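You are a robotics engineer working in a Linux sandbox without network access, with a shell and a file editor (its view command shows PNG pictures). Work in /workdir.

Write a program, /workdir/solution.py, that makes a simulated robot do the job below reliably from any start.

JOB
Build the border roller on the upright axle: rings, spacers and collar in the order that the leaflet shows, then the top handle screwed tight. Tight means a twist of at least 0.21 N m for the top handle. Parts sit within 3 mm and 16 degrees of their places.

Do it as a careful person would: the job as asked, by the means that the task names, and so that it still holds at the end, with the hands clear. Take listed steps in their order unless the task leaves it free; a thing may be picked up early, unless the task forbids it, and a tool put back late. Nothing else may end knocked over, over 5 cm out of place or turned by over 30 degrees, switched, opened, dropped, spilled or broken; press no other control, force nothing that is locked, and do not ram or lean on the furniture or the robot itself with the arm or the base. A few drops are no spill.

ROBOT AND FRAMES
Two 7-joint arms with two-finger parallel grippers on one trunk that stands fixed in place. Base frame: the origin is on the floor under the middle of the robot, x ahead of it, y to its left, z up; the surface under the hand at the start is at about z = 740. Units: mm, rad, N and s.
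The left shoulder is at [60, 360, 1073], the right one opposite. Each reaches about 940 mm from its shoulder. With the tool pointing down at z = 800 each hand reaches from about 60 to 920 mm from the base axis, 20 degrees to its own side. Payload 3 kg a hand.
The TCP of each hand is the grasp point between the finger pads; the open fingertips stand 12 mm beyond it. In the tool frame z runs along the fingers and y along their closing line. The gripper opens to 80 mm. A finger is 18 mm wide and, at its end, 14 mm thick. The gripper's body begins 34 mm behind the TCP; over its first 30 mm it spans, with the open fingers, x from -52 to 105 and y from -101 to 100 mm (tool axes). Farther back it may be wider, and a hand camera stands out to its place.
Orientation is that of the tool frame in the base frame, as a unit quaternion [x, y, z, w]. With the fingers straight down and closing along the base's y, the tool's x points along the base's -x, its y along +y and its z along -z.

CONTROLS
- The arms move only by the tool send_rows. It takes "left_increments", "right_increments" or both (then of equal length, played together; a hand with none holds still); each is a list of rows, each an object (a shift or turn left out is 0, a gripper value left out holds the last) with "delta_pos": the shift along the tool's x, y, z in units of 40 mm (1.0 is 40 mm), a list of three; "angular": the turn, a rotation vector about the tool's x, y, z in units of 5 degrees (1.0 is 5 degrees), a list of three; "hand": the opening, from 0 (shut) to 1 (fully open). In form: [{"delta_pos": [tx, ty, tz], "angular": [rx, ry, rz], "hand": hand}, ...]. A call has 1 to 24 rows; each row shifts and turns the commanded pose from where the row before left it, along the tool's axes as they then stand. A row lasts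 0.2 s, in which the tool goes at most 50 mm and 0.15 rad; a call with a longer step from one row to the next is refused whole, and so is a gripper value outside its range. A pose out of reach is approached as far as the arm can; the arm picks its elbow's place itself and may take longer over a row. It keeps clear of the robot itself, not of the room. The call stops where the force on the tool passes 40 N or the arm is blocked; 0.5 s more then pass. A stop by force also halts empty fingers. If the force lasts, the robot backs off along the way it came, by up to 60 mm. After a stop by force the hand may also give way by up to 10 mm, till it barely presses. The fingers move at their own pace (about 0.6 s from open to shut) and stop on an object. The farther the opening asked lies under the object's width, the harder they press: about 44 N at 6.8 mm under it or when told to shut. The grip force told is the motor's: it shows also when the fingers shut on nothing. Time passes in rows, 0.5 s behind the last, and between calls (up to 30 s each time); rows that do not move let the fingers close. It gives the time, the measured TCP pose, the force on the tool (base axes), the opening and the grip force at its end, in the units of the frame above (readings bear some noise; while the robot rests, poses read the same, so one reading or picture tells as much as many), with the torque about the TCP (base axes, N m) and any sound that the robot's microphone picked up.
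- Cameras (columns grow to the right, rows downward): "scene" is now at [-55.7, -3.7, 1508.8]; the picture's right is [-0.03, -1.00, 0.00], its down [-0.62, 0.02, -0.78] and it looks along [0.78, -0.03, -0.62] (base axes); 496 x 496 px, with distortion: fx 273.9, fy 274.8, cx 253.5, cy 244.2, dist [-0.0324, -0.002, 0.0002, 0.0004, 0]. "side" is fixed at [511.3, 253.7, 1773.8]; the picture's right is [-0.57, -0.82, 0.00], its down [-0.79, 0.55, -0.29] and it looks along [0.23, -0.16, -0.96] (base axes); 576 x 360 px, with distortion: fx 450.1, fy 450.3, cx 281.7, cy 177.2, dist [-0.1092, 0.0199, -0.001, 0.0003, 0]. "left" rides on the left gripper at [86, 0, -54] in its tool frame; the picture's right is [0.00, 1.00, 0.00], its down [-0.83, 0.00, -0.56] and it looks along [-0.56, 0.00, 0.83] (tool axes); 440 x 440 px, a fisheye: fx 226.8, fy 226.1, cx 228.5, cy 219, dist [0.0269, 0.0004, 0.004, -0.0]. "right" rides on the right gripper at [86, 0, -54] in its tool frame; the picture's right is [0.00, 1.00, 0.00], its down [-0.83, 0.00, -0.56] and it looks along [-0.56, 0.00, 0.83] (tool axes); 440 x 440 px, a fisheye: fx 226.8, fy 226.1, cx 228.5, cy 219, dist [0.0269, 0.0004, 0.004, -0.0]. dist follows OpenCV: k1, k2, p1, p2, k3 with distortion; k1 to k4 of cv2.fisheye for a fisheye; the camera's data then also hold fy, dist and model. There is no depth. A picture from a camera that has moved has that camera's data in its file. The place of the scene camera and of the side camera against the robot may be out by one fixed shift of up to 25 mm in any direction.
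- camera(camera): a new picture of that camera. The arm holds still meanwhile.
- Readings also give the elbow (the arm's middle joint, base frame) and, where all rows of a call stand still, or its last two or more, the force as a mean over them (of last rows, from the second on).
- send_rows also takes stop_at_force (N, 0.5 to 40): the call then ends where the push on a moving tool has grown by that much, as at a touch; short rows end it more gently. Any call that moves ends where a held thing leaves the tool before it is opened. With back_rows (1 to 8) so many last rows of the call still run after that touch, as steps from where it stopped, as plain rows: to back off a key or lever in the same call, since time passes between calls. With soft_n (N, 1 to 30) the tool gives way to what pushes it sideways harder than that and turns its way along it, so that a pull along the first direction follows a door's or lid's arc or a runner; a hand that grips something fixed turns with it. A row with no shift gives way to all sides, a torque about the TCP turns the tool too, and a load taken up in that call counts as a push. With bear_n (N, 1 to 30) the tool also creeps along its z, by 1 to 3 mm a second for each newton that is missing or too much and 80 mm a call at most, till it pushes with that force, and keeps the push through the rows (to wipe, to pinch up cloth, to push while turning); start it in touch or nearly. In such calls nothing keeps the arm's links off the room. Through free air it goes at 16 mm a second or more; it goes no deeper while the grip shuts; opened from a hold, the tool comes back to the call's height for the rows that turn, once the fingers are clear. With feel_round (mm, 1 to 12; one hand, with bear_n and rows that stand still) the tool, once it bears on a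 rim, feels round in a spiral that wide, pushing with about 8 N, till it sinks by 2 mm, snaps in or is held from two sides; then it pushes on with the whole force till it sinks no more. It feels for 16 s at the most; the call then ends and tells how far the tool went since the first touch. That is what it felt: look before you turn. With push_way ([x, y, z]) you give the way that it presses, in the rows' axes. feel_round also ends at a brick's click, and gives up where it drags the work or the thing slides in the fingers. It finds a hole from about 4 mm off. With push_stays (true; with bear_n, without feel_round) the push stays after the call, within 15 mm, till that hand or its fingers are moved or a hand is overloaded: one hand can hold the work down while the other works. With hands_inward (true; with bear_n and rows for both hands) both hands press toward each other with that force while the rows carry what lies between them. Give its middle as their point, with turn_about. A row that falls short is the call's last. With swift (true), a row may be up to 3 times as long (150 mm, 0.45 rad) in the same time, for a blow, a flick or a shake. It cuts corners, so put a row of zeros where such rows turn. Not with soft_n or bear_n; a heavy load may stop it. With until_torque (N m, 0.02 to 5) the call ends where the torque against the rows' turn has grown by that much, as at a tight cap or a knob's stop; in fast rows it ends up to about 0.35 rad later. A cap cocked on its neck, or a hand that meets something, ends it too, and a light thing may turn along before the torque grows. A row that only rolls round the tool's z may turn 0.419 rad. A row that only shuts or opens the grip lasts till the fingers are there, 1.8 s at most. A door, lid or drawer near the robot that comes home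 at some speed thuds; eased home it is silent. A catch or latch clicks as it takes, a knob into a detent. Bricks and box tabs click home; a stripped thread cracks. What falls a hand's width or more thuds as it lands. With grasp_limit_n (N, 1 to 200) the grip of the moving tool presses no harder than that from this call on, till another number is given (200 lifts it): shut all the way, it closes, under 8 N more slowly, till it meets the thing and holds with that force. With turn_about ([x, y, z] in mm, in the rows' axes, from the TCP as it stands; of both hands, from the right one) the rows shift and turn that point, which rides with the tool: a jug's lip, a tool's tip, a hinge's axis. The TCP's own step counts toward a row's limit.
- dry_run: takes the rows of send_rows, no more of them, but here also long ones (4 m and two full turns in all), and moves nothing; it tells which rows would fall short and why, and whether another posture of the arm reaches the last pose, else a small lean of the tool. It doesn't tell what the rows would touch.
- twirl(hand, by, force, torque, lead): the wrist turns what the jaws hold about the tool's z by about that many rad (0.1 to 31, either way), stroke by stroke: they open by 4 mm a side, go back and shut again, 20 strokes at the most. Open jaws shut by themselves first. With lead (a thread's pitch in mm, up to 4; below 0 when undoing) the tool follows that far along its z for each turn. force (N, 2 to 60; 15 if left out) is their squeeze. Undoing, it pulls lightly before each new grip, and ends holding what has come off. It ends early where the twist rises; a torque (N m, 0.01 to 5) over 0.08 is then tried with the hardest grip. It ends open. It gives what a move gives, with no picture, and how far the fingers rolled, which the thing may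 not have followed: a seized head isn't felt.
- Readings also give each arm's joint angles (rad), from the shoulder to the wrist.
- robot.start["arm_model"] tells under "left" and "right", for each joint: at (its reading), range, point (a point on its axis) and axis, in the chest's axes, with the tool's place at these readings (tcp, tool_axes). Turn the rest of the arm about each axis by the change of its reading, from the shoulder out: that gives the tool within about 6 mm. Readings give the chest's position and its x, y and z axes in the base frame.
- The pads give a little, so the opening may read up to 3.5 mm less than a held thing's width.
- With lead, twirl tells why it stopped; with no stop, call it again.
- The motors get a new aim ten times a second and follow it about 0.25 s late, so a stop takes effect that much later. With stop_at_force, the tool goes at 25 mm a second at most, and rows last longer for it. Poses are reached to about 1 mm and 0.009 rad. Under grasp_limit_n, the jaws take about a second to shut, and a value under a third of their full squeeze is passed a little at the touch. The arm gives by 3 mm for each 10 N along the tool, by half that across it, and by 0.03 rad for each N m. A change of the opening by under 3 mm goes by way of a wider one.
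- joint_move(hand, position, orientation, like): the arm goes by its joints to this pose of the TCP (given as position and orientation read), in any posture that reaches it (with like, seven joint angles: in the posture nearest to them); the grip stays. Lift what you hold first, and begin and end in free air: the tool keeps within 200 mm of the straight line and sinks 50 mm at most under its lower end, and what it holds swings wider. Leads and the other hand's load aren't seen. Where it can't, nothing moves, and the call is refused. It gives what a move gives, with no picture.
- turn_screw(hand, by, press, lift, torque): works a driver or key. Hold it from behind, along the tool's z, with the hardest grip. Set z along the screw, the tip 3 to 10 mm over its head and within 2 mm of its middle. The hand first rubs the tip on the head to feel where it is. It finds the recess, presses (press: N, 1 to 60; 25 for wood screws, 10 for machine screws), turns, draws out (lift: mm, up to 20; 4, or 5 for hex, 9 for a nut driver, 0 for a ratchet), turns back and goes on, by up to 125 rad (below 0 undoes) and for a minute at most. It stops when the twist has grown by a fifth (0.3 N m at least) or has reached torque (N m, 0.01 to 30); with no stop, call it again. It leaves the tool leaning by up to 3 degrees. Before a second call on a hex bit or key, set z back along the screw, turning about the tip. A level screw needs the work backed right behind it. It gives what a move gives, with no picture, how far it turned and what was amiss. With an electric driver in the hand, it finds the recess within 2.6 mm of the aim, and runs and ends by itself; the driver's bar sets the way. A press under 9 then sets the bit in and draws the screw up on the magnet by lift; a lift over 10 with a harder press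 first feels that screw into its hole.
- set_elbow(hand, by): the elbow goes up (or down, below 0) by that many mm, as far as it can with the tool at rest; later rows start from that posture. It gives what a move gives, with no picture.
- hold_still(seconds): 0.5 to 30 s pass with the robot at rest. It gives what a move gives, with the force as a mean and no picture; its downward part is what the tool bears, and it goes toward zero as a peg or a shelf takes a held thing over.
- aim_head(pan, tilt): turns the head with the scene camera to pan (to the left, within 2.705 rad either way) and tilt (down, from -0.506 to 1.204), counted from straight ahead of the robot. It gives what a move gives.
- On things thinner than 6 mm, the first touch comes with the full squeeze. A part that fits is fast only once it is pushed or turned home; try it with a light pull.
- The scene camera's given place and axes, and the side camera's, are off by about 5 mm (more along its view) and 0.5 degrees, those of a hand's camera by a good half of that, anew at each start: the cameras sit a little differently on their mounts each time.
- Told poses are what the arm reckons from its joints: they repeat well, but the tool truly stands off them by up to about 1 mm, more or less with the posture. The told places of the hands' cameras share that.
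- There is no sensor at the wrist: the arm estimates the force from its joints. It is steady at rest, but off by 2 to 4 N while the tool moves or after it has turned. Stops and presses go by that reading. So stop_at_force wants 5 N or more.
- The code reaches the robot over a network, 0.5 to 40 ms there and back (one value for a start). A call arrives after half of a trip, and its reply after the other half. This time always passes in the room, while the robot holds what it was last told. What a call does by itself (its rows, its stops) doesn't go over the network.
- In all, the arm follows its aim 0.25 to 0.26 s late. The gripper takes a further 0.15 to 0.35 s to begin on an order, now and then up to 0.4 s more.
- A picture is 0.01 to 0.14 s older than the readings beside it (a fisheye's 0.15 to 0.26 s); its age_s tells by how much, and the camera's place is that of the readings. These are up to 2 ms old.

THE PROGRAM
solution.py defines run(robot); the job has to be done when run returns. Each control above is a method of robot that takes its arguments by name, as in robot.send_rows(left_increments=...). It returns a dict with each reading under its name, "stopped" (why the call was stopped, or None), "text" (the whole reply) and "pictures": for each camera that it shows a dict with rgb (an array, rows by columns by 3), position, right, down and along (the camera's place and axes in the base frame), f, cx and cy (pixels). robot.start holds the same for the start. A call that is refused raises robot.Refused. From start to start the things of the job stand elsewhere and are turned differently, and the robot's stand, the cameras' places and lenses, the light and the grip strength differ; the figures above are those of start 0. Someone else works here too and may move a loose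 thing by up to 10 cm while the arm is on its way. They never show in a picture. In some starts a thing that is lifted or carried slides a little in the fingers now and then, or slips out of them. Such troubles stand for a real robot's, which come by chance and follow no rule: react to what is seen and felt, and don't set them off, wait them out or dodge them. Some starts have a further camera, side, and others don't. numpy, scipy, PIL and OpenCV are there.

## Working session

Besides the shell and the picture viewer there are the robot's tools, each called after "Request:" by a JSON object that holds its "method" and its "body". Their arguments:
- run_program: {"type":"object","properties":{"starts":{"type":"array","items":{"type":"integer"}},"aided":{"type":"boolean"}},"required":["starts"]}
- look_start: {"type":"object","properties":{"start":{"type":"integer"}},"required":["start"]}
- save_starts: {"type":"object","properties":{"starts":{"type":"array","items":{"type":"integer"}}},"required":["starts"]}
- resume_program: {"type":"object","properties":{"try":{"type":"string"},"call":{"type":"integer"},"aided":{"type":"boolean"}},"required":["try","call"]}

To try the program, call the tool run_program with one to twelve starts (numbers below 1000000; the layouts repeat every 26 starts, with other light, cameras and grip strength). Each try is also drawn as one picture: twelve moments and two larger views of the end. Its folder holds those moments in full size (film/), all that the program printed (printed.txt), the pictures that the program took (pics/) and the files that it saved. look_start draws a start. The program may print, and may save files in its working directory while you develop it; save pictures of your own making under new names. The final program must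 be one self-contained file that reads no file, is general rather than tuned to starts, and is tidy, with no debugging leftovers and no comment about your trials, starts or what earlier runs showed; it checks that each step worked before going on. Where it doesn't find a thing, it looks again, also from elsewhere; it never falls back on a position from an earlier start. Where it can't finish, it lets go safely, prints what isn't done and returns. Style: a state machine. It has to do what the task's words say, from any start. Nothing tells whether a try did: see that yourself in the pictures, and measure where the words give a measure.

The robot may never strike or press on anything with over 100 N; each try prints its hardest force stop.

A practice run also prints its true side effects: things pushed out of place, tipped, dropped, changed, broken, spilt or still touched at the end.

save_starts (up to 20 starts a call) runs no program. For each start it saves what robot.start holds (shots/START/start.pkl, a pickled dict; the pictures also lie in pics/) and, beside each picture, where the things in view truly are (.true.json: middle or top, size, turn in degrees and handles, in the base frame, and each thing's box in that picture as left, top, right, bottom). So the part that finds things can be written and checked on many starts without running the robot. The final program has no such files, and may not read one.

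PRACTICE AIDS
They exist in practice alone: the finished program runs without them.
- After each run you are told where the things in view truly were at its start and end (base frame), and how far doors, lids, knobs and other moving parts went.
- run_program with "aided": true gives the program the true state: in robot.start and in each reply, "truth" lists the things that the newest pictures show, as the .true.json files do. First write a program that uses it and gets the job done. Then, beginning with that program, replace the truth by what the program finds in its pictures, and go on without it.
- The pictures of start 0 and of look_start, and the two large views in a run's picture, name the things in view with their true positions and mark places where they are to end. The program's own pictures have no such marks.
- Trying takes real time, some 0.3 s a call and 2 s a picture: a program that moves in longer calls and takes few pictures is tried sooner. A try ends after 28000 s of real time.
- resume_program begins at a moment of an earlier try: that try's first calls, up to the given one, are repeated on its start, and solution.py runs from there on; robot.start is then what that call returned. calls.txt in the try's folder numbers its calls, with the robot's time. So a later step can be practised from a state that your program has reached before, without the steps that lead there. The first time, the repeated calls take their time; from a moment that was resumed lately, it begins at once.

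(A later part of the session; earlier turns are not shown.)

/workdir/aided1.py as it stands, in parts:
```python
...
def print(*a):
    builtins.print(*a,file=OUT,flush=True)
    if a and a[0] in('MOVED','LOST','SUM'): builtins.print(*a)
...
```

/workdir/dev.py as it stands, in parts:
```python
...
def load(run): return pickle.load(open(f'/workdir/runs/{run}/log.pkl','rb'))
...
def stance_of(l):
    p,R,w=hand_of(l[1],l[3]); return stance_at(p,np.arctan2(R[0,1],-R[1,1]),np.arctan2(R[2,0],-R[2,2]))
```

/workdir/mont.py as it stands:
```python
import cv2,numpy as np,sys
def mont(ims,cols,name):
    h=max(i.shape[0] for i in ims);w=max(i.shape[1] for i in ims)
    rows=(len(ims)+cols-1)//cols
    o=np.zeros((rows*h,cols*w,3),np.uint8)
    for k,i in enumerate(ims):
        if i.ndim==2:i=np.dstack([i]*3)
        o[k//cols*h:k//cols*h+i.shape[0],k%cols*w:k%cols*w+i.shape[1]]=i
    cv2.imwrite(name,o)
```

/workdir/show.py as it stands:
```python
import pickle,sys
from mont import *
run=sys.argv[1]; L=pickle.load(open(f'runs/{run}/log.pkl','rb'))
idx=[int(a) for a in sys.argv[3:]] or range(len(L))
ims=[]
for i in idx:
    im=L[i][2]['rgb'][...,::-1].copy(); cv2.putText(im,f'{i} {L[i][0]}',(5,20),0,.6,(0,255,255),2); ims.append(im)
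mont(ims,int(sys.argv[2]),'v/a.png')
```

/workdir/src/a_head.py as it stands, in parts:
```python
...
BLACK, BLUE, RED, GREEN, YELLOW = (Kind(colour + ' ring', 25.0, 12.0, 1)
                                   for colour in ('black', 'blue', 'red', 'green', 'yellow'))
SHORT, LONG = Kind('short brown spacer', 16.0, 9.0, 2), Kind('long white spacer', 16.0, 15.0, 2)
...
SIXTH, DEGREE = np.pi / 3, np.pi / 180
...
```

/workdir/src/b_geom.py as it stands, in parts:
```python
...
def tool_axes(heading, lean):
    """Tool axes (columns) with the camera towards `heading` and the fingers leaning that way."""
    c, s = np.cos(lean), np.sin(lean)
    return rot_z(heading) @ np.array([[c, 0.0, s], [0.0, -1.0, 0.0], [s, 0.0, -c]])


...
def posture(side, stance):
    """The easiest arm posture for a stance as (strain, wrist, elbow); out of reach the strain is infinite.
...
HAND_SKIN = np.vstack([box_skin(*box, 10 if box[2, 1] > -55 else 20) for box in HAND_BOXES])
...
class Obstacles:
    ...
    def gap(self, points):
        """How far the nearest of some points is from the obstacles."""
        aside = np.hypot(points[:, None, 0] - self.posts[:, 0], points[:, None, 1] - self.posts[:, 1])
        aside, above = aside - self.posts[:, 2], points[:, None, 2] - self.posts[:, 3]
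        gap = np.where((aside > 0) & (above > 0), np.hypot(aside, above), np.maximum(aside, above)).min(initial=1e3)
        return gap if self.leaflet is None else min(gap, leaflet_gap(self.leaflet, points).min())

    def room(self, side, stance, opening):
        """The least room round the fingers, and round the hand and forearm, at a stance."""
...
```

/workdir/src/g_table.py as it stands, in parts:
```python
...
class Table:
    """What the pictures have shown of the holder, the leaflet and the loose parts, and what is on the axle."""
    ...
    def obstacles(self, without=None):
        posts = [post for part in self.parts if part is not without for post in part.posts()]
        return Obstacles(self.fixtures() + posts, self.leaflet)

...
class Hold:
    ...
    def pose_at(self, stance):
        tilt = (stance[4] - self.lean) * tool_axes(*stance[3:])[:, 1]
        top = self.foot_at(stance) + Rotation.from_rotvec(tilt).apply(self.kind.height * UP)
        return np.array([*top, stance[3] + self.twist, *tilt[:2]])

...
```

Request:
{"method": "run_program", "body": {"starts": [120,121,122,123,124,125,126,127,128,129], "aided": true}}

```text
start 120: the program ran to its end; ended at 695 s after 439 calls; force stops 0; side effects: none; picture: runs/022_start120/film.png
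truly, at the start (base frame, mm): line pattern ring middle [845.0, 307.0, 746.0], turned -85.0 degrees; short spacer middle [750.0, -257.0, 744.0], turned -72.0 degrees; wave pattern ring middle [676.0, -152.0, 746.0], turned -64.0 degrees; long spacer middle [702.0, 326.0, 747.0], turned -22.0 degrees; dot pattern ring middle [843.0, -234.0, 746.0], turned -41.0 degrees; long spacer middle [861.0, -83.0, 747.0], turned -28.0 degrees; diamond pattern ring middle [611.0, 111.0, 746.0], turned 11.0 degrees; short spacer middle [763.0, 204.0, 744.0], turned 63.0 degrees; bar pattern ring middle [638.0, 231.0, 746.0], turned 80.0 degrees; brass collar middle [599.0, -207.0, 744.0], turned 61.0 degrees; top handle middle [712.0, -324.0, 773.0], turned 80.0 degrees; roller axle middle [777.0, 10.0, 845.0], turned -90.0 degrees
truly, at the end (base frame, mm): line pattern ring middle [777.0, 11.0, 822.0], turned -154.0 degrees; short spacer middle [777.0, 11.0, 832.0], turned 26.0 degrees; wave pattern ring middle [777.0, 10.0, 843.0], turned 26.0 degrees; long spacer middle [777.0, 10.0, 883.0], turned -153.0 degrees; dot pattern ring middle [777.0, 10.0, 870.0], turned -33.0 degrees; long spacer middle [777.0, 10.0, 856.0], turned -91.0 degrees; diamond pattern ring middle [777.0, 10.0, 897.0], turned -94.0 degrees; short spacer middle [777.0, 10.0, 907.0], turned 26.0 degrees; bar pattern ring middle [777.0, 10.0, 918.0], turned -34.0 degrees; brass collar middle [777.0, 10.0, 928.0], turned 146.0 degrees; top handle middle [777.0, 10.0, 966.0], turned 165.0 degrees; short bar middle [747.0, -597.0, 756.0], turned 0.0 degrees; long bar middle [747.0, -649.0, 756.0], turned 0.0 degrees; bar rest middle [747.0, -675.0, 746.0], turned -90.0 degrees; short bar middle [747.0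, -701.0, 756.0], turned 0.0 degrees; border roller leaflet middle [1069.0, 203.0, 873.0], turned -106.0 degrees
Done: the roller is built and its handle is tight.
ODD HEARD(thud) 7:carry>recover

start 121: the program ran to its end; ended at 626 s after 417 calls; force stops 0; side effects: none; picture: runs/022_start121/film.png
truly, at the start (base frame, mm): line pattern ring middle [817.0, 233.0, 746.0], turned -71.0 degrees; short spacer middle [791.0, -138.0, 744.0], turned -55.0 degrees; wave pattern ring middle [625.0, -147.0, 746.0], turned -74.0 degrees; long spacer middle [757.0, 397.0, 747.0], turned -53.0 degrees; dot pattern ring middle [810.0, -243.0, 746.0], turned -41.0 degrees; long spacer middle [703.0, -180.0, 747.0], turned -36.0 degrees; diamond pattern ring middle [686.0, 63.0, 746.0], turned -20.0 degrees; short spacer middle [810.0, 136.0, 744.0], turned 3.0 degrees; bar pattern ring middle [642.0, 214.0, 746.0], turned 72.0 degrees; brass collar middle [678.0, -339.0, 744.0], turned 95.0 degrees; top handle middle [819.0, -375.0, 773.0], turned 105.0 degrees; roller axle middle [777.0, 10.0, 845.0], turned -90.0 degrees
truly, at the end (base frame, mm): line pattern ring middle [777.0, 10.0, 822.0], turned -154.0 degrees; short spacer middle [777.0, 10.0, 907.0], turned -94.0 degrees; wave pattern ring middle [777.0, 10.0, 843.0], turned -34.0 degrees; long spacer middle [777.0, 10.0, 856.0], turned -154.0 degrees; dot pattern ring middle [777.0, 10.0, 870.0], turned 26.0 degrees; long spacer middle [777.0, 10.0, 883.0], turned 26.0 degrees; diamond pattern ring middle [777.0, 10.0, 897.0], turned -37.0 degrees; short spacer middle [777.0, 10.0, 832.0], turned 26.0 degrees; bar pattern ring middle [777.0, 10.0, 918.0], turned -34.0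 degrees; brass collar middle [777.0, 10.0, 928.0], turned -155.0 degrees; top handle middle [777.0, 10.0, 966.0], turned 154.0 degrees; short bar middle [747.0, -597.0, 756.0], turned 0.0 degrees; border roller leaflet middle [979.0, 187.0, 873.0], turned -88.0 degrees; long bar middle [747.0, -649.0, 756.0], turned 0.0 degrees; bar rest middle [747.0, -675.0, 746.0], turned -90.0 degrees; short bar middle [747.0, -701.0, 756.0], turned 0.0 degrees
Done: the roller is built and its handle is tight.
ODD

start 122: the program ran to its end; ended at 616 s after 412 calls; force stops 0; side effects: none; picture: runs/022_start122/film.png
truly, at the start (base frame, mm): line pattern ring middle [842.0, 239.0, 746.0], turned -101.0 degrees; short spacer middle [849.0, -182.0, 744.0], turned -74.0 degrees; wave pattern ring middle [683.0, -91.0, 746.0], turned -89.0 degrees; long spacer middle [809.0, 351.0, 747.0], turned -43.0 degrees; dot pattern ring middle [700.0, -180.0, 746.0], turned -2.0 degrees; long spacer middle [787.0, -192.0, 747.0], turned 32.0 degrees; diamond pattern ring middle [612.0, 71.0, 746.0], turned -1.0 degrees; short spacer middle [711.0, 134.0, 744.0], turned 37.0 degrees; bar pattern ring middle [761.0, 266.0, 746.0], turned 50.0 degrees; brass collar middle [616.0, -241.0, 744.0], turned 73.0 degrees; top handle middle [907.0, -327.0, 773.0], turned 92.0 degrees; roller axle middle [777.0, 10.0, 845.0], turned -90.0 degrees; border roller leaflet middle [1004.0, 225.0, 873.0], turned -86.0 degrees
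truly, at the end (base frame, mm): line pattern ring middle [777.0, 10.0, 822.0], turned -154.0 degrees; short spacer middle [777.0, 10.0, 832.0], turned -34.0 degrees; wave pattern ring middle [777.0, 10.0, 843.0], turned -34.0 degrees; long spacer middle [777.0, 10.0, 883.0], turned -94.0 degrees; dot pattern ring middle [777.0, 10.0, 870.0], turned 86.0 degrees; long spacer middle [777.0, 10.0, 856.0], turned 88.0 degrees; diamond pattern ring middle [777.0, 10.0, 897.0], turned -94.0 degrees; short spacer middle [777.0, 10.0, 907.0], turned 27.0 degrees; bar pattern ring middle [777.0, 10.0, 918.0], turned -34.0 degrees; brass collar middle [777.0, 10.0, 928.0], turned -154.0 degrees; top handle middle [777.0, 10.0, 966.0], turned 111.0 degrees; short bar middle [747.0, -597.0, 756.0], turned 0.0 degrees; border roller leaflet middle [1004.0, 225.0, 873.0], turned -86.0 degrees; long bar middle [747.0, -649.0, 756.0], turned 0.0 degrees; bar rest middle [747.0, -675.0, 746.0], turned -90.0 degrees; short bar middle [747.0, -701.0, 756.0], turned 0.0 degrees
Done: the roller is built and its handle is tight.
ODD

start 123: the program ran to its end; ended at 662 s after 435 calls; force stops 0; side effects: none; picture: runs/022_start123/film.png
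truly, at the start (base frame, mm): line pattern ring middle [822.0, 263.0, 746.0], turned -90.0 degrees; short spacer middle [683.0, -183.0, 744.0], turned -76.0 degrees; wave pattern ring middle [635.0, -82.0, 746.0], turned -65.0 degrees; long spacer middle [658.0, 329.0, 747.0], turned -37.0 degrees; dot pattern ring middle [808.0, -291.0, 746.0], turned -22.0 degrees; long spacer middle [746.0, -114.0, 747.0], turned 32.0 degrees; diamond pattern ring middle [607.0, 113.0, 746.0], turned 34.0 degrees; short spacer middle [805.0, 116.0, 744.0], turned 26.0 degrees; bar pattern ring middle [623.0, 198.0, 746.0], turned 82.0 degrees; brass collar middle [604.0, -210.0, 744.0], turned 80.0 degrees; top handle middle [660.0, -365.0, 773.0], turned 84.0 degrees; roller axle middle [777.0, 10.0, 845.0], turned -90.0 degrees
truly, at the end (base frame, mm): line pattern ring middle [777.0, 10.0, 822.0], turned -155.0 degrees; short spacer middle [777.0, 11.0, 907.0], turned 25.0 degrees; wave pattern ring middle [777.0, 10.0, 843.0], turned 27.0 degrees; long spacer middle [777.0, 10.0, 883.0], turned -154.0 degrees; dot pattern ring middle [777.0, 11.0, 870.0], turned 26.0 degrees; long spacer middle [777.0, 10.0, 856.0], turned 27.0 degrees; diamond pattern ring middle [777.0, 11.0, 897.0], turned -94.0 degrees; short spacer middle [777.0, 11.0, 832.0], turned 27.0 degrees; bar pattern ring middle [777.0, 10.0, 918.0], turned -35.0 degrees; brass collar middle [777.0, 10.0, 928.0], turned -155.0 degrees; top handle middle [777.0, 10.0, 966.0], turned 162.0 degrees; short bar middle [747.0, -597.0, 756.0], turned 0.0 degrees; border roller leaflet middle [1026.0, 231.0, 873.0], turned -77.0 degrees; long bar middle [747.0, -649.0, 756.0], turned 0.0 degrees; bar rest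 middle [747.0, -675.0, 746.0], turned -90.0 degrees; short bar middle [747.0, -701.0, 756.0], turned 0.0 degrees
Done: the roller is built and its handle is tight.
ODD

start 124: the program ran to its end; ended at 652 s after 424 calls; force stops 0; side effects: none; picture: runs/022_start124/film.png
truly, at the start (base frame, mm): line pattern ring middle [826.0, 268.0, 746.0], turned -88.0 degrees; short spacer middle [608.0, -164.0, 744.0], turned -102.0 degrees; wave pattern ring middle [677.0, -114.0, 746.0], turned -58.0 degrees; long spacer middle [660.0, 296.0, 747.0], turned -14.0 degrees; dot pattern ring middle [804.0, -276.0, 746.0], turned -52.0 degrees; long spacer middle [765.0, -188.0, 747.0], turned 1.0 degrees; diamond pattern ring middle [695.0, 104.0, 746.0], turned 27.0 degrees; short spacer middle [819.0, 105.0, 744.0], turned 54.0 degrees; bar pattern ring middle [607.0, 207.0, 746.0], turned 43.0 degrees; brass collar middle [647.0, -245.0, 744.0], turned 91.0 degrees; top handle middle [899.0, -273.0, 773.0], turned 105.0 degrees; roller axle middle [777.0, 10.0, 845.0], turned -90.0 degrees
truly, at the end (base frame, mm): line pattern ring middle [777.0, 10.0, 822.0], turned -153.0 degrees; short spacer middle [777.0, 10.0, 907.0], turned -34.0 degrees; wave pattern ring middle [777.0, 10.0, 843.0], turned -33.0 degrees; long spacer middle [777.0, 10.0, 856.0], turned -153.0 degrees; dot pattern ring middle [777.0, 10.0, 870.0], turned -34.0 degrees; long spacer middle [777.0, 10.0, 883.0], turned 26.0 degrees; diamond pattern ring middle [777.0, 10.0, 897.0], turned 26.0 degrees; short spacer middle [777.0, 10.0, 832.0], turned 147.0 degrees; bar pattern ring middle [777.0, 10.0, 918.0], turned -94.0 degrees; brass collar middle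 [777.0, 10.0, 928.0], turned -154.0 degrees; top handle middle [777.0, 10.0, 966.0], turned 93.0 degrees; short bar middle [747.0, -597.0, 756.0], turned 0.0 degrees; long bar middle [747.0, -649.0, 756.0], turned 0.0 degrees; bar rest middle [747.0, -675.0, 746.0], turned -90.0 degrees; short bar middle [747.0, -701.0, 756.0], turned 0.0 degrees; roller axle middle [777.0, 10.0, 845.0], turned -93.0 degrees
Done: the roller is built and its handle is tight.
ODD

start 125: the program ran to its end; ended at 619 s after 419 calls; force stops 0; side effects: none; picture: runs/022_start125/film.png
truly, at the start (base frame, mm): line pattern ring middle [801.0, 232.0, 746.0], turned -93.0 degrees; short spacer middle [813.0, -158.0, 744.0], turned -73.0 degrees; wave pattern ring middle [644.0, -103.0, 746.0], turned -28.0 degrees; long spacer middle [860.0, 352.0, 747.0], turned -64.0 degrees; dot pattern ring middle [809.0, -240.0, 746.0], turned 6.0 degrees; long spacer middle [752.0, -147.0, 747.0], turned -1.0 degrees; diamond pattern ring middle [647.0, 68.0, 746.0], turned 26.0 degrees; short spacer middle [720.0, 93.0, 744.0], turned 46.0 degrees; bar pattern ring middle [614.0, 246.0, 746.0], turned 69.0 degrees; brass collar middle [608.0, -316.0, 744.0], turned 94.0 degrees; top handle middle [820.0, -384.0, 773.0], turned 101.0 degrees; roller axle middle [777.0, 10.0, 845.0], turned -90.0 degrees
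truly, at the end (base frame, mm): line pattern ring middle [777.0, 11.0, 822.0], turned -154.0 degrees; short spacer middle [777.0, 10.0, 907.0], turned -35.0 degrees; wave pattern ring middle [777.0, 10.0, 843.0], turned 26.0 degrees; long spacer middle [777.0, 10.0, 883.0], turned -93.0 degrees; dot pattern ring middle [777.0, 10.0, 870.0], turned 86.0 degrees; long spacer middle [777.0, 10.0, 856.0], turned 26.0 degrees; diamond pattern ring middle [777.0, 11.0, 897.0], turned -34.0 degrees; short spacer middle [777.0, 11.0, 832.0], turned 26.0 degrees; bar pattern ring middle [777.0, 10.0, 918.0], turned -35.0 degrees; brass collar middle [777.0, 10.0, 928.0], turned -154.0 degrees; top handle middle [777.0, 10.0, 966.0], turned 147.0 degrees; short bar middle [747.0, -597.0, 756.0], turned 0.0 degrees; long bar middle [747.0, -649.0, 756.0], turned 0.0 degrees; bar rest middle [747.0, -675.0, 746.0], turned -90.0 degrees; short bar middle [747.0, -701.0, 756.0], turned 0.0 degrees; border roller leaflet middle [1085.0, 232.0, 873.0], turned -77.0 degrees
Done: the roller is built and its handle is tight.
ODD

start 126: the program ran to its end; ended at 639 s after 430 calls; force stops 0; side effects: none; picture: runs/022_start126/film.png
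truly, at the start (base frame, mm): line pattern ring middle [795.0, 261.0, 746.0], turned -102.0 degrees; short spacer middle [785.0, -305.0, 744.0], turned -41.0 degrees; wave pattern ring middle [641.0, -117.0, 746.0], turned -79.0 degrees; long spacer middle [736.0, 328.0, 747.0], turned -38.0 degrees; dot pattern ring middle [723.0, -153.0, 746.0], turned -48.0 degrees; long spacer middle [839.0, -182.0, 747.0], turned -27.0 degrees; diamond pattern ring middle [712.0, 150.0, 746.0], turned 23.0 degrees; short spacer middle [814.0, 160.0, 744.0], turned 22.0 degrees; bar pattern ring middle [664.0, 272.0, 746.0], turned 84.0 degrees; brass collar middle [639.0, -246.0, 744.0], turned 41.0 degrees; top handle middle [669.0, -368.0, 773.0], turned 108.0 degrees
truly, at the end (base frame, mm): line pattern ring middle [777.0, 10.0, 822.0], turned -153.0 degrees; short spacer middle [777.0, 10.0, 907.0], turned 26.0 degrees; wave pattern ring middle [777.0, 10.0, 843.0], turned -33.0 degrees; long spacer middle [777.0, 10.0, 856.0], turned -153.0 degrees; dot pattern ring middle [777.0, 10.0, 870.0], turned 31.0 degrees; long spacer middle [777.0, 10.0, 883.0], turned 32.0 degrees; diamond pattern ring middle [777.0, 10.0, 897.0], turned -33.0 degrees; short spacer middle [777.0, 10.0, 832.0], turned -34.0 degrees; bar pattern ring middle [777.0, 10.0, 918.0], turned -34.0 degrees; brass collar middle [777.0, 10.0, 928.0], turned 147.0 degrees; top handle middle [777.0, 10.0, 966.0], turned 166.0 degrees; short bar middle [747.0, -597.0, 756.0], turned 0.0 degrees; long bar middle [747.0, -649.0, 756.0], turned 0.0 degrees; bar rest middle [747.0, -675.0, 746.0], turned -90.0 degrees; short bar middle [747.0, -701.0, 756.0], turned 0.0 degrees; border roller leaflet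 middle [1023.0, 150.0, 873.0], turned -106.0 degrees
Done: the roller is built and its handle is tight.
ODD

start 127: the program ran to its end; ended at 634 s after 417 calls; force stops 0; side effects: none; picture: runs/022_start127/film.png
truly, at the start (base frame, mm): line pattern ring middle [820.0, 237.0, 746.0], turned -105.0 degrees; short spacer middle [841.0, -207.0, 744.0], turned -74.0 degrees; wave pattern ring middle [692.0, -66.0, 746.0], turned -27.0 degrees; long spacer middle [695.0, 380.0, 747.0], turned -55.0 degrees; dot pattern ring middle [747.0, -151.0, 746.0], turned -37.0 degrees; long spacer middle [841.0, -102.0, 747.0], turned 26.0 degrees; diamond pattern ring middle [656.0, 123.0, 746.0], turned -8.0 degrees; short spacer middle [829.0, 161.0, 744.0], turned 14.0 degrees; bar pattern ring middle [731.0, 249.0, 746.0], turned 33.0 degrees; brass collar middle [589.0, -333.0, 744.0], turned 63.0 degrees; top handle middle [904.0, -266.0, 773.0], turned 53.0 degrees; roller axle middle [777.0, 10.0, 845.0], turned -90.0 degrees
truly, at the end (base frame, mm): line pattern ring middle [777.0, 10.0, 822.0], turned -153.0 degrees; short spacer middle [777.0, 11.0, 907.0], turned -34.0 degrees; wave pattern ring middle [777.0, 10.0, 843.0], turned -34.0 degrees; long spacer middle [777.0, 11.0, 883.0], turned 146.0 degrees; dot pattern ring middle [777.0, 10.0, 870.0], turned -34.0 degrees; long spacer middle [777.0, 10.0, 856.0], turned 26.0 degrees; diamond pattern ring middle [777.0, 10.0, 897.0], turned -94.0 degrees; short spacer middle [777.0, 10.0, 832.0], turned -33.0 degrees; bar pattern ring middle [777.0, 10.0, 918.0], turned -94.0 degrees; brass collar middle [777.0, 10.0, 928.0], turned -155.0 degrees; top handle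 middle [777.0, 10.0, 966.0], turned 89.0 degrees; short bar middle [747.0, -597.0, 756.0], turned 0.0 degrees; long bar middle [747.0, -649.0, 756.0], turned 0.0 degrees; border roller leaflet middle [996.0, 172.0, 873.0], turned -99.0 degrees; bar rest middle [747.0, -675.0, 746.0], turned -90.0 degrees; short bar middle [747.0, -701.0, 756.0], turned 0.0 degrees
Done: the roller is built and its handle is tight.
ODD 3:hover>choose

start 128: the program ran to its end; ended at 580 s after 399 calls; force stops 0; side effects: rr long0 on the floor; picture: runs/022_start128/film.png
truly, at the start (base frame, mm): line pattern ring middle [797.0, 261.0, 746.0], turned -102.0 degrees; short spacer middle [627.0, -252.0, 744.0], turned -80.0 degrees; wave pattern ring middle [678.0, -107.0, 746.0], turned -19.0 degrees; long spacer middle [775.0, 382.0, 747.0], turned -25.0 degrees; dot pattern ring middle [919.0, -196.0, 746.0], turned -16.0 degrees; long spacer middle [887.0, -73.0, 747.0], turned 20.0 degrees; diamond pattern ring middle [666.0, 173.0, 746.0], turned 22.0 degrees; short spacer middle [777.0, 188.0, 744.0], turned -3.0 degrees; bar pattern ring middle [654.0, 290.0, 746.0], turned 23.0 degrees; brass collar middle [630.0, -341.0, 744.0], turned 54.0 degrees; top handle middle [790.0, -353.0, 773.0], turned 90.0 degrees; roller axle middle [777.0, 10.0, 845.0], turned -90.0 degrees
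truly, at the end (base frame, mm): line pattern ring middle [778.0, 10.0, 822.0], turned -150.0 degrees; short spacer middle [777.0, 10.0, 832.0], turned 30.0 degrees; wave pattern ring middle [777.0, 10.0, 843.0], turned 31.0 degrees; long spacer middle [937.0, 591.0, 7.0], turned 106.0 degrees; dot pattern ring middle [919.0, -196.0, 746.0], turned -16.0 degrees; long spacer middle [887.0, -73.0, 747.0], turned 20.0 degrees; diamond pattern ring middle [666.0, 173.0, 746.0], turned 22.0 degrees; short spacer middle [777.0, 188.0, 744.0], turned -3.0 degrees; bar pattern ring middle [654.0, 290.0, 746.0], turned 23.0 degrees; brass collar middle [630.0, -341.0, 744.0], turned 54.0 degrees; top handle middle [790.0, -353.0, 773.0], turned 90.0 degrees; short bar middle [747.0, -597.0, 756.0], turned 0.0 degrees; long bar middle [747.0, -649.0, 756.0], turned 0.0 degrees; bar rest middle [747.0, -675.0, 746.0], turned -90.0 degrees; short bar middle [747.0, -701.0, 756.0], turned 0.0 degrees; border roller leaflet middle [1075.0, 248.0, 873.0], turned -103.0 degrees
Not done, as the long white spacer could not be taken. Still to fit: long white spacer, red ring, long white spacer, green ring, short brown spacer, yellow ring, brass collar, top handle.
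ODD 3:pick>back_offx20 3:drag>recoverx4 HEARD(thud) 3:drag>choose 3:choose>give_up 3:give_up>None

start 129: the program ran to its end; ended at 740 s after 496 calls; force stops 0; side effects: none; picture: runs/022_start129/film.png
truly, at the start (base frame, mm): line pattern ring middle [812.0, 276.0, 746.0], turned -70.0 degrees; short spacer middle [624.0, -242.0, 744.0], turned -95.0 degrees; wave pattern ring middle [597.0, -90.0, 746.0], turned -56.0 degrees; long spacer middle [789.0, 370.0, 747.0], turned -72.0 degrees; dot pattern ring middle [717.0, -123.0, 746.0], turned -47.0 degrees; long spacer middle [791.0, -84.0, 747.0], turned 0.0 degrees; diamond pattern ring middle [743.0, 149.0, 746.0], turned 39.0 degrees; short spacer middle [822.0, 181.0, 744.0], turned 5.0 degrees; bar pattern ring middle [628.0, 280.0, 746.0], turned 75.0 degrees; brass collar middle [592.0, -313.0, 744.0], turned 59.0 degrees; top handle middle [667.0, -321.0, 773.0], turned 65.0 degrees; roller axle middle [777.0, 10.0, 845.0], turned -90.0 degrees
truly, at the end (base frame, mm): line pattern ring middle [777.0, 10.0, 822.0], turned -153.0 degrees; short spacer middle [777.0, 10.0, 907.0], turned 26.0 degrees; wave pattern ring middle [777.0, 10.0, 843.0], turned 27.0 degrees; long spacer middle [777.0, 10.0, 883.0], turned -153.0 degrees; dot pattern ring middle [777.0, 10.0, 870.0], turned -33.0 degrees; long spacer middle [777.0, 10.0, 856.0], turned -93.0 degrees; diamond pattern ring middle [777.0, 10.0, 897.0], turned 26.0 degrees; short spacer middle [777.0, 10.0, 832.0], turned 27.0 degrees; bar pattern ring middle [777.0, 10.0, 918.0], turned -35.0 degrees; brass collar middle [777.0, 10.0, 928.0], turned 146.0 degrees; top handle middle [777.0, 10.0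, 966.0], turned 156.0 degrees; short bar middle [747.0, -597.0, 756.0], turned 0.0 degrees; long bar middle [747.0, -649.0, 756.0], turned 0.0 degrees; bar rest middle [747.0, -675.0, 746.0], turned -90.0 degrees; short bar middle [747.0, -701.0, 756.0], turned 0.0 degrees; border roller leaflet middle [1056.0, 186.0, 873.0], turned -104.0 degrees
Done: the roller is built and its handle is tight.
ODD 0:pick>back_off 0:choose>search 5:carry>recover HEARD(thud) 7:carry>recover 10:carry>recover 10:choose>searchx2
```

```bash
cd /workdir; awk '/== choose 3/{f=1} f' runs/022_start128/out.txt | cut -c1-200 | head -75
```

```text
== choose 3 long white spacer
== hover 3 long white spacer
#93 t158.8 r n14 [885.  -72.5 826.7] h-5 l35 F [0.8, 0.7, 0.3] Tz -0.21 w 45.9   
#95 picture 22 right [('long spac', [887.0, -73.0, 747.0], 20.0, 0)]
    parts [('top', 790, -352, 0.28), ('yel', 653, 291, 0.42), ('gre', 666, 174, 0.37), ('lon', 775, 382, 0.64), ('lon', 778, 191, 0.44), ('bra', 630, -340, 0.68), ('lon', 887, -73, 0.66), ('red', 919,
== pick 3 long white spacer
#96 t160.8 r n1 [886.  -72.6 803. ] h-5 l35 F [-0.6, -0.3, 1.8] Tz -0.03 w 45.9   
#97 t162.6 r n6 [885.4 -72.4 779.3] h-5 l35 F [2.6, 2.2, -0.5] Tz -0.29 w 45.9   
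#99 picture 23 right [('long spac', [887.0, -73.0, 747.0], 20.0, 0)]
    seen part [886.7 -73.  747.5] [22.1  0.   0. ] 0.76
#100 t165.5 r n8 [885.9 -73.  771. ] h-5 l34 F [-1.7, -1.1, 0.7] Tz 0.17 w 45.9 stopped in row 7 (right hand): the force on the tool changed by as muc  
== back_off 3 long white spacer
#101 t166.7 r n3 [884.9 -71.7 826.8] h-5 l35 F [-2.0, -0.9, -0.5] Tz -0.03 w 45.9   
#102 t167.4 r n1 [884.9 -72.9 827.1] h-4 l36 F [-1.3, 0.0, -0.3] Tz 0.13 w 45.9   
#104 picture 24 right [('long spac', [887.0, -73.0, 747.0], 20.0, 0)]
    parts [('top', 790, -352, 0.28), ('yel', 653, 291, 0.42), ('gre', 666, 174, 0.37), ('lon', 775, 382, 0.64), ('lon', 778, 191, 0.44), ('bra', 630, -340, 0.68), ('red', 918, -195, 0.64), ('lon', 887
== choose 3 long white spacer
== hover 3 long white spacer
#105 t170.8 r n1 [884.9 -72.8 827.1] h-5 l36 F [-0.8, 0.0, 0.0] Tz 0.15 w 45.9   
#107 picture 25 right [('long spac', [887.0, -73.0, 747.0], 20.0, 0)]
    parts [('top', 790, -352, 0.28), ('yel', 653, 291, 0.42), ('gre', 666, 174, 0.37), ('lon', 775, 382, 0.64), ('lon', 778, 191, 0.44), ('bra', 630, -340, 0.68), ('red', 919, -195, 0.63), ('lon', 887
== pick 3 long white spacer
#108 t174.3 r n1 [885.4 -71.9 802.2] h-5 l36 F [-1.0, 0.2, -0.2] Tz -0.02 w 45.9   
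#109 t176.0 r n6 [886.  -73.  779.9] h-5 l36 F [-0.4, -1.1, 2.0] Tz 0.15 w 45.9   
#111 picture 26 right [('long spac', [887.0, -73.0, 747.0], 20.0, 0)]
    seen part [886.8 -73.  747.5] [16.4  0.   0. ] 0.76
#112 t178.9 r n8 [886.7 -73.9 773.4] h-5 l35 F [0.3, 1.4, -0.9] Tz -0.15 w 45.9 stopped in row 6 (right hand): the force on the tool changed by as muc  
== back_off 3 long white spacer
#113 t180.1 r n3 [886.  -72.6 826.7] h-5 l36 F [0.4, 0.0, -2.9] Tz 0.15 w 45.9   
#114 t180.8 r n1 [884.9 -73.  826.9] h-5 l36 F [0.0, 0.6, -2.0] Tz 0.02 w 45.9   
#116 picture 27 right [('long spac', [887.0, -73.0, 747.0], 20.0, 0)]
    parts [('top', 790, -352, 0.28), ('yel', 653, 291, 0.42), ('gre', 666, 174, 0.37), ('lon', 775, 382, 0.64), ('lon', 778, 191, 0.44), ('bra', 630, -340, 0.68), ('lon', 887, -73, 0.66), ('red', 919,
== choose 3 long white spacer
#117 t188.2 r n19 [ 738.1 -397.5 1023. ] h-0 l21 F [0.1, -0.7, -2.6] Tz 0.1 w 45.9   
== drag 3 long white spacer
#118 t191.5 l n12 [776.9 383.9 840.3] h47 l25 F [-1.0, 0.4, 0.8] Tz -0.01 w 45.6   
#120 picture 28 left [('long spac', [775.0, 382.0, 747.0], -25.0, 0)]
#121 t195.8 l n1 [776.7 383.9 840.1] h47 l25 F [-0.2, 0.3, 1.4] Tz 0.04 w 0.0   
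#122 t197.0 l n3 [777.1 383.9 794.7] h47 l25 F [-1.3, 2.4, 1.2] Tz -0.16 w 0.0   
#123 t200.6 l n16 [777.1 384.  769.9] h47 l25 F [0.5, -1.8, 0.6] Tz 0.11 w 0.0 stopped in row 16 (left hand): the force on the tool changed by as muc  
#124 t201.4 l n1 [777.3 384.  769.9] h47 l25 F [-0.3, -1.5, 4.1] Tz 0.15 w 0.0   
#125 t204.7 l n14 [833.2 383.9 770. ] h47 l25 F [1.0, -0.2, 0.9] Tz 0.11 w 0.0   
#126 t206.1 l n4 [832.4 383.8 840.1] h47 l25 F [0.1, -0.2, -0.2] Tz -0.27 w 0.0   
    parts [('top', 790, -352, 0.28), ('yel', 653, 291, 0.42), ('gre', 666, 174, 0.37), ('lon', 778, 191, 0.44), ('bra', 630, -340, 0.68), ('lon', 887, -73, 0.66), ('red', 919, -195, 0.63)]
== recover 3 long white spacer
#127 t207.2 l n1 [832.8 383.6 840.6] h47 l25 F [-0.3, 0.5, -0.1] Tz -0.4 w 46.2   
#128 t210.0 l n11 [ 832.9  383.8 1016.5] h47 l25 F [-0.7, -0.9, -1.2] Tz -0.08 w 79.9   
#130 picture 29 left [('long spac', [830.0, 382.0, 747.0], -25.0, 0)]
    parts [('top', 790, -352, 0.28), ('lon', 778, 191, 0.44), ('bra', 630, -340, 0.68), ('lon', 887, -73, 0.66), ('red', 919, -195, 0.63), ('lon', 831, 383, 0.62), ('gre', 668, 174, 0.43), ('yel', 655
== choose 3 long white spacer
#131 t214.9 l n8 [ 739.8  400.1 1020.3] h-0 l20 F [-0.6, 0.6, -1.6] Tz -0.03 w 79.9   
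== hover 3 long white spacer
#132 t218.6 r n15 [886.5 -74.1 824.4] h-5 l36 F [-0.8, -0.4, -2.0] Tz 0.11 w 45.9   
#134 picture 30 right [('long spac', [887.0, -73.0, 747.0], 20.0, 0)]
    parts [('top', 790, -352, 0.28), ('lon', 778, 191, 0.44), ('bra', 630, -340, 0.68), ('lon', 831, 383, 0.62), ('gre', 668, 174, 0.43), ('yel', 655, 292, 0.4), ('red', 919, -195, 0.65), ('lon', 887,
== pick 3 long white spacer
#135 t221.7 r n1 [885.5 -74.1 801. ] h-5 l36 F [-1.2, 0.8, -1.7] Tz -0.05 w 45.9   
#136 t223.5 r n6 [886.3 -73.3 778.8] h-5 l36 F [0.6, 0.0, 0.4] Tz 0.04 w 45.9   
#138 picture 31 right [('long spac', [887.0, -73.0, 747.0], 20.0, 0)]
    seen part [886.7 -72.9 747.5] [20.  0.  0.] 0.75
#139 t226.3 r n8 [886.9 -74.  772.1] h-5 l35 F [1.3, 0.5, 0.4] Tz -0.1 w 45.9 stopped in row 6 (right hand): the force on the tool changed by as muc  
== back_off 3 long white spacer
#140 t227.6 r n3 [885.7 -72.2 827.6] h-5 l36 F [-0.7, 0.2, -0.9] Tz -0.07 w 45.9   
#141 t228.4 r n1 [885.7 -72.1 827.4] h-4 l36 F [0.9, 0.8, -0.3] Tz -0.08 w 45.9   
#143 picture 32 right [('long spac', [887.0, -73.0, 747.0], 20.0, 0)]
    parts [('top', 790, -352, 0.28), ('lon', 778, 191, 0.44), ('bra', 630, -340, 0.68), ('lon', 831, 383, 0.62), ('gre', 668, 174, 0.43), ('yel', 655, 292, 0.4), ('red', 919, -195, 0.65), ('lon', 887,
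== choose 3 long white spacer
== hover 3 long white spacer
#144 t232.2 r n1 [885.6 -72.2 827.3] h-4 l36 F [0.4, 0.3, -1.4] Tz -0.1 w 45.9   
#146 picture 33 right [('long spac', [887.0, -73.0, 747.0], 20.0, 0)]
    parts [('top', 790, -352, 0.28), ('lon', 778, 191, 0.44), ('bra', 630, -340, 0.68), ('lon', 831, 383, 0.62), ('gre', 668, 174, 0.43), ('yel', 655, 292, 0.4), ('red', 919, -195, 0.64), ('lon', 887,
== pick 3 long white spacer
#147 t235.3 r n1 [885.5 -73.8 802.7] h-4 l36 F [0.4, -1.3, -0.3] Tz 0.1 w 45.9   
#148 t237.1 r n6 [885.3 -72.6 778.3] h-4 l36 F [0.2, 0.2, -0.5] Tz -0.21 w 45.9   
#150 picture 34 right [('long spac', [887.0, -73.0, 747.0], 20.0, 0)]
```

```bash
cd /workdir && python show.py 022_start128 3 22 23 26; awk '/== choose 3/{f=1} f' runs/022_start128/out.txt | grep -E "^#.* l n1[46] |picture.*left|thud" | cut -c1-150; grep -E "^#.*stopped in row" runs/022_start128/out.txt | grep " r n8" | cut -c1-90 | head -20; sed -n 100p runs/022_start128/calls.txt | cut -c1-600;  grep -h "^#" runs/016_start*/out.txt runs/022*/out.txt | grep -c "stopped in"
```

```text
#120 picture 28 left [('long spac', [775.0, 382.0, 747.0], -25.0, 0)]
#123 t200.6 l n16 [777.1 384.  769.9] h47 l25 F [0.5, -1.8, 0.6] Tz 0.11 w 0.0 stopped in row 16 (left hand): the force on the tool changed by as muc 
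#125 t204.7 l n14 [833.2 383.9 770. ] h47 l25 F [1.0, -0.2, 0.9] Tz 0.11 w 0.0   
#130 picture 29 left [('long spac', [830.0, 382.0, 747.0], -25.0, 0)]
#159 picture 36 left [('long spac', [830.0, 382.0, 747.0], -25.0, 0)]
#162 t261.8 l n16 [834.2 385.6 769.8] h32 l25 F [-0.7, 0.3, -0.6] Tz 0.05 w 0.0 stopped in row 16 (left hand): the force on the tool changed by as muc
#164 t265.8 l n14 [860.9 432.6 769.8] h32 l25 F [-1.4, -2.4, 6.5] Tz -0.15 w 0.0   
#169 picture 37 left [('long spac', [856.0, 429.0, 747.0], -26.0, 0)]
#198 picture 44 left [('long spac', [856.0, 429.0, 747.0], -26.0, 0)]
#201 t323.2 l n16 [859.8 432.3 769.9] h20 l25 F [-2.3, 0.2, -0.6] Tz -0.13 w 0.0 stopped in row 16 (left hand): the force on the tool changed by as mu
#203 t327.3 l n14 [860.6 486.3 769.8] h20 l25 F [3.8, 0.0, 4.3] Tz -0.16 w 0.0   
#208 picture 45 left [('long spac', [857.0, 483.0, 747.0], -26.0, 0)]
#237 picture 52 left [('long spac', [857.0, 483.0, 747.0], -26.0, 0)]
#240 t383.0 l n16 [861.4 485.2 769.7] h24 l25 F [-0.3, 1.7, 1.3] Tz 0.09 w 0.0 stopped in row 16 (left hand): the force on the tool changed by as muc 
#242 t387.1 l n14 [847.3 538.6 767.2] h24 l25 F [0.0, -2.7, -1.5] Tz -0.21 w 0.0  thud 
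#247 picture 53 left []
#276 picture 60 left [('short spa', [777.0, 188.0, 744.0], -3.0, 0)]
#277 t439.7 l n16 [ 739.9  401.  1019.7] h0 l20 F [-1.3, -1.9, -1.7] Tz -0.13 w 45.9   
#100 t165.5 r n8 [885.9 -73.  771. ] h-5 l34 F [-1.7, -1.1, 0.7] Tz 0.17 w 45.9 stopped in
#112 t178.9 r n8 [886.7 -73.9 773.4] h-5 l35 F [0.3, 1.4, -0.9] Tz -0.15 w 45.9 stopped in
#139 t226.3 r n8 [886.9 -74.  772.1] h-5 l35 F [1.3, 0.5, 0.4] Tz -0.1 w 45.9 stopped in r
#151 t239.6 r n8 [885.6 -72.3 775.3] h-5 l35 F [1.6, -0.8, -0.4] Tz -0.01 w 45.9 stopped i
#178 t287.3 r n8 [886.2 -74.5 771.9] h-5 l35 F [0.3, 0.3, 1.7] Tz 0.02 w 45.9 stopped in r
#190 t301.6 r n8 [885.8 -73.5 774.2] h-5 l35 F [-2.3, -1.1, 1.0] Tz 0.01 w 45.9 stopped in
#217 t348.5 r n8 [886.8 -73.4 773.6] h-5 l35 F [1.7, -0.2, -0.1] Tz 0.18 w 45.9 stopped in
#229 t361.9 r n8 [886.6 -73.2 774.2] h-4 l35 F [0.0, -1.7, -0.5] Tz -0.03 w 45.9 stopped i
#256 t408.0 r n8 [887.7 -73.7 771.8] h-5 l35 F [0.7, 1.9, 1.1] Tz -0.14 w 45.9 stopped in 
#268 t420.7 r n8 [885.9 -73.1 773.9] h-5 l35 F [1.8, 0.8, 1.2] Tz -0.01 w 45.9 stopped in 
#285 t450.9 r n8 [886.5 -73.7 774.2] h-5 l35 F [0.7, -1.3, 0.6] Tz 0.06 w 45.9 stopped in 
#297 t463.9 r n8 [885.9 -73.  773.7] h-5 l35 F [0.9, -0.7, 0.4] Tz -0.03 w 45.9 stopped in
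#309 t477.2 r n8 [885.8 -73.7 771.6] h-5 l34 F [0.9, -1.2, 1.5] Tz 0.12 w 45.9 stopped in 
#321 t490.6 r n8 [886.6 -72.8 774.9] h-5 l35 F [0.5, -1.9, 1.4] Tz -0.08 w 45.9 stopped in
#333 t503.5 r n8 [886.9 -73.5 772.4] h-5 l35 F [0.3, -1.7, 0.3] Tz -0.06 w 45.9 stopped in
#345 t516.8 r n8 [886.2 -73.6 773.7] h-5 l35 F [0.9, -0.4, 0.7] Tz -0.13 w 45.9 stopped in
#357 t529.6 r n8 [886.4 -73.5 773.1] h-5 l35 F [0.7, -0.3, 0.9] Tz -0.04 w 45.9 stopped in
#369 t543.3 r n8 [886.5 -73.6 773.5] h-5 l35 F [0.0, 0.2, 0.6] Tz -0.33 w 45.9 stopped in 
#381 t556.8 r n8 [886.5 -73.6 773.2] h-5 l35 F [-0.6, -0.9, 2.6] Tz 0.24 w 45.9 stopped in
#393 t569.9 r n8 [886.6 -73.1 772.7] h-5 l35 F [1.9, -0.3, 1.8] Tz 0.17 w 45.9 stopped in 
100 165.5 s send_rows
49
```

View /workdir/v/a.png

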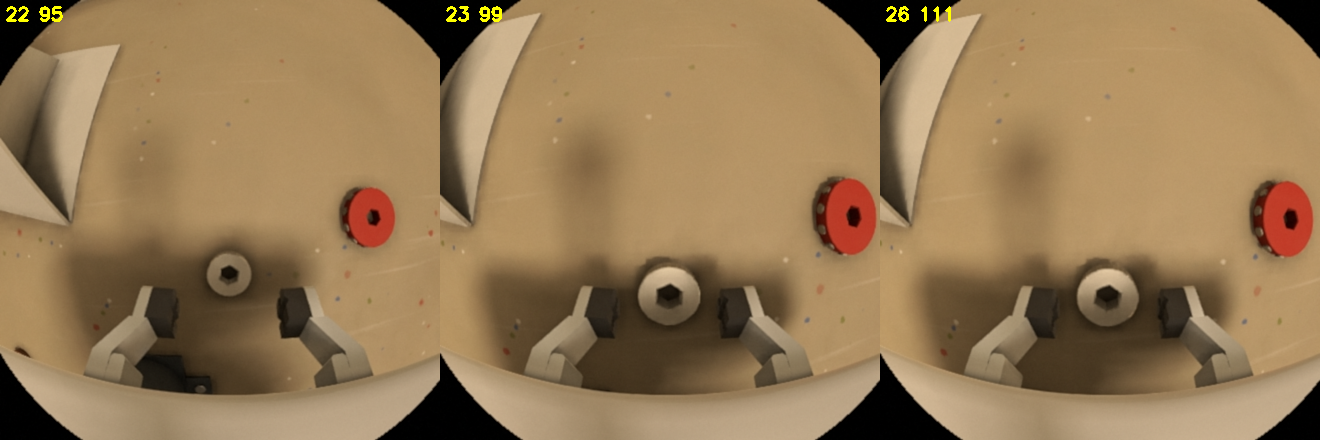

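```bash
cd /workdir && ls runs/022_start128/film; python - <<'EOF'
from dev import *
L=load('022_start128')
l=L[23]; print({k:v for k,v in l[3].items() if k.startswith('right')})
st=stance_of(l); print(st, st[3:]/DEGREE)
T=Table(); T.holder=pose_at(777,10,740,0); T.stack=[BLACK,SHORT,BLUE]
ob=T.obstacles()
for z in (779,768,757):
    s=st.copy(); s[2]=z; ax=tool_axes(*s[3:]); skin=s[:3]+HAND_SKIN@ax.T
    g=[ob.gap(p[None]) for p in skin]; k=np.argmin(g)
    print(z,ob.room('right',s,46),min(g),HAND_SKIN[k],skin[k],posture('right',s))
    print('axle in tool',[((np.array([777,10,zz])-s[:3])@ax).round().tolist() for zz in (850,890,930,947)])
EOF
```

```text
00_0s.png
01_29s.png
02_62s.png
03_85s.png
04_114s.png
05_142s.png
06_188s.png
07_240s.png
08_295s.png
09_371s.png
10_489s.png
11_580s.png
{'right_position': [885.5, -72.6, 779.2], 'right_orientation': [0.953, -0.041, 0.301, 0.012], 'right_force': [2.8, 1.7, -0.9], 'right_mean force': [2.73, 1.89, -0.92], 'right_wrist_torque': [-0.03, 0.05, -0.2], 'right_gripper_width': 45.9, 'right_gripper_force': 0.1, 'right_joint angles': [0.222, 1.421, 0.304, 0.705, -0.908, 0.578, -2.21], 'right_elbow': [371.1, -265.0, 1041.9]}
[885.5  -72.6  779.2   -0.09   0.61] [-4.89 35.05]
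779 (np.float64(58.13827667179861), np.float64(6.854268566558898)) 6.854268566558898 [ -27.    -64.27 -110.  ] [806.02  -1.29 853.54] (np.float64(1.4845742973673457), array([ 710.31, -119.11,  912.19]), array([ 363.15, -240.68, 1050.  ]))
axle in tool [[-53.0, -73.0, -124.0], [-31.0, -73.0, -157.0], [-8.0, -73.0, -190.0], [2.0, -73.0, -204.0]]
768 (np.float64(57.423256661245404), np.float64(5.133249889291452)) 5.133249889291452 [ -27.    -64.27 -110.  ] [806.02  -1.29 842.54] (np.float64(1.8928740718979982), array([ 710.31, -119.11,  901.19]), array([ 362.42, -242.52, 1035.48]))
axle in tool [[-47.0, -73.0, -133.0], [-24.0, -73.0, -166.0], [-1.0, -73.0, -199.0], [9.0, -73.0, -213.0]]
757 (np.float64(53.15572694697148), np.float64(4.113489823833893)) 4.113489823833893 [ -18.    -66.82 -130.  ] [802.13   1.6  853.08] (np.float64(2.44735016576532), array([ 710.31, -119.11,  890.19]), array([ 360.74, -245.56, 1017.08]))
axle in tool [[-41.0, -73.0, -142.0], [-18.0, -73.0, -175.0], [5.0, -73.0, -208.0], [15.0, -73.0, -222.0]]
```

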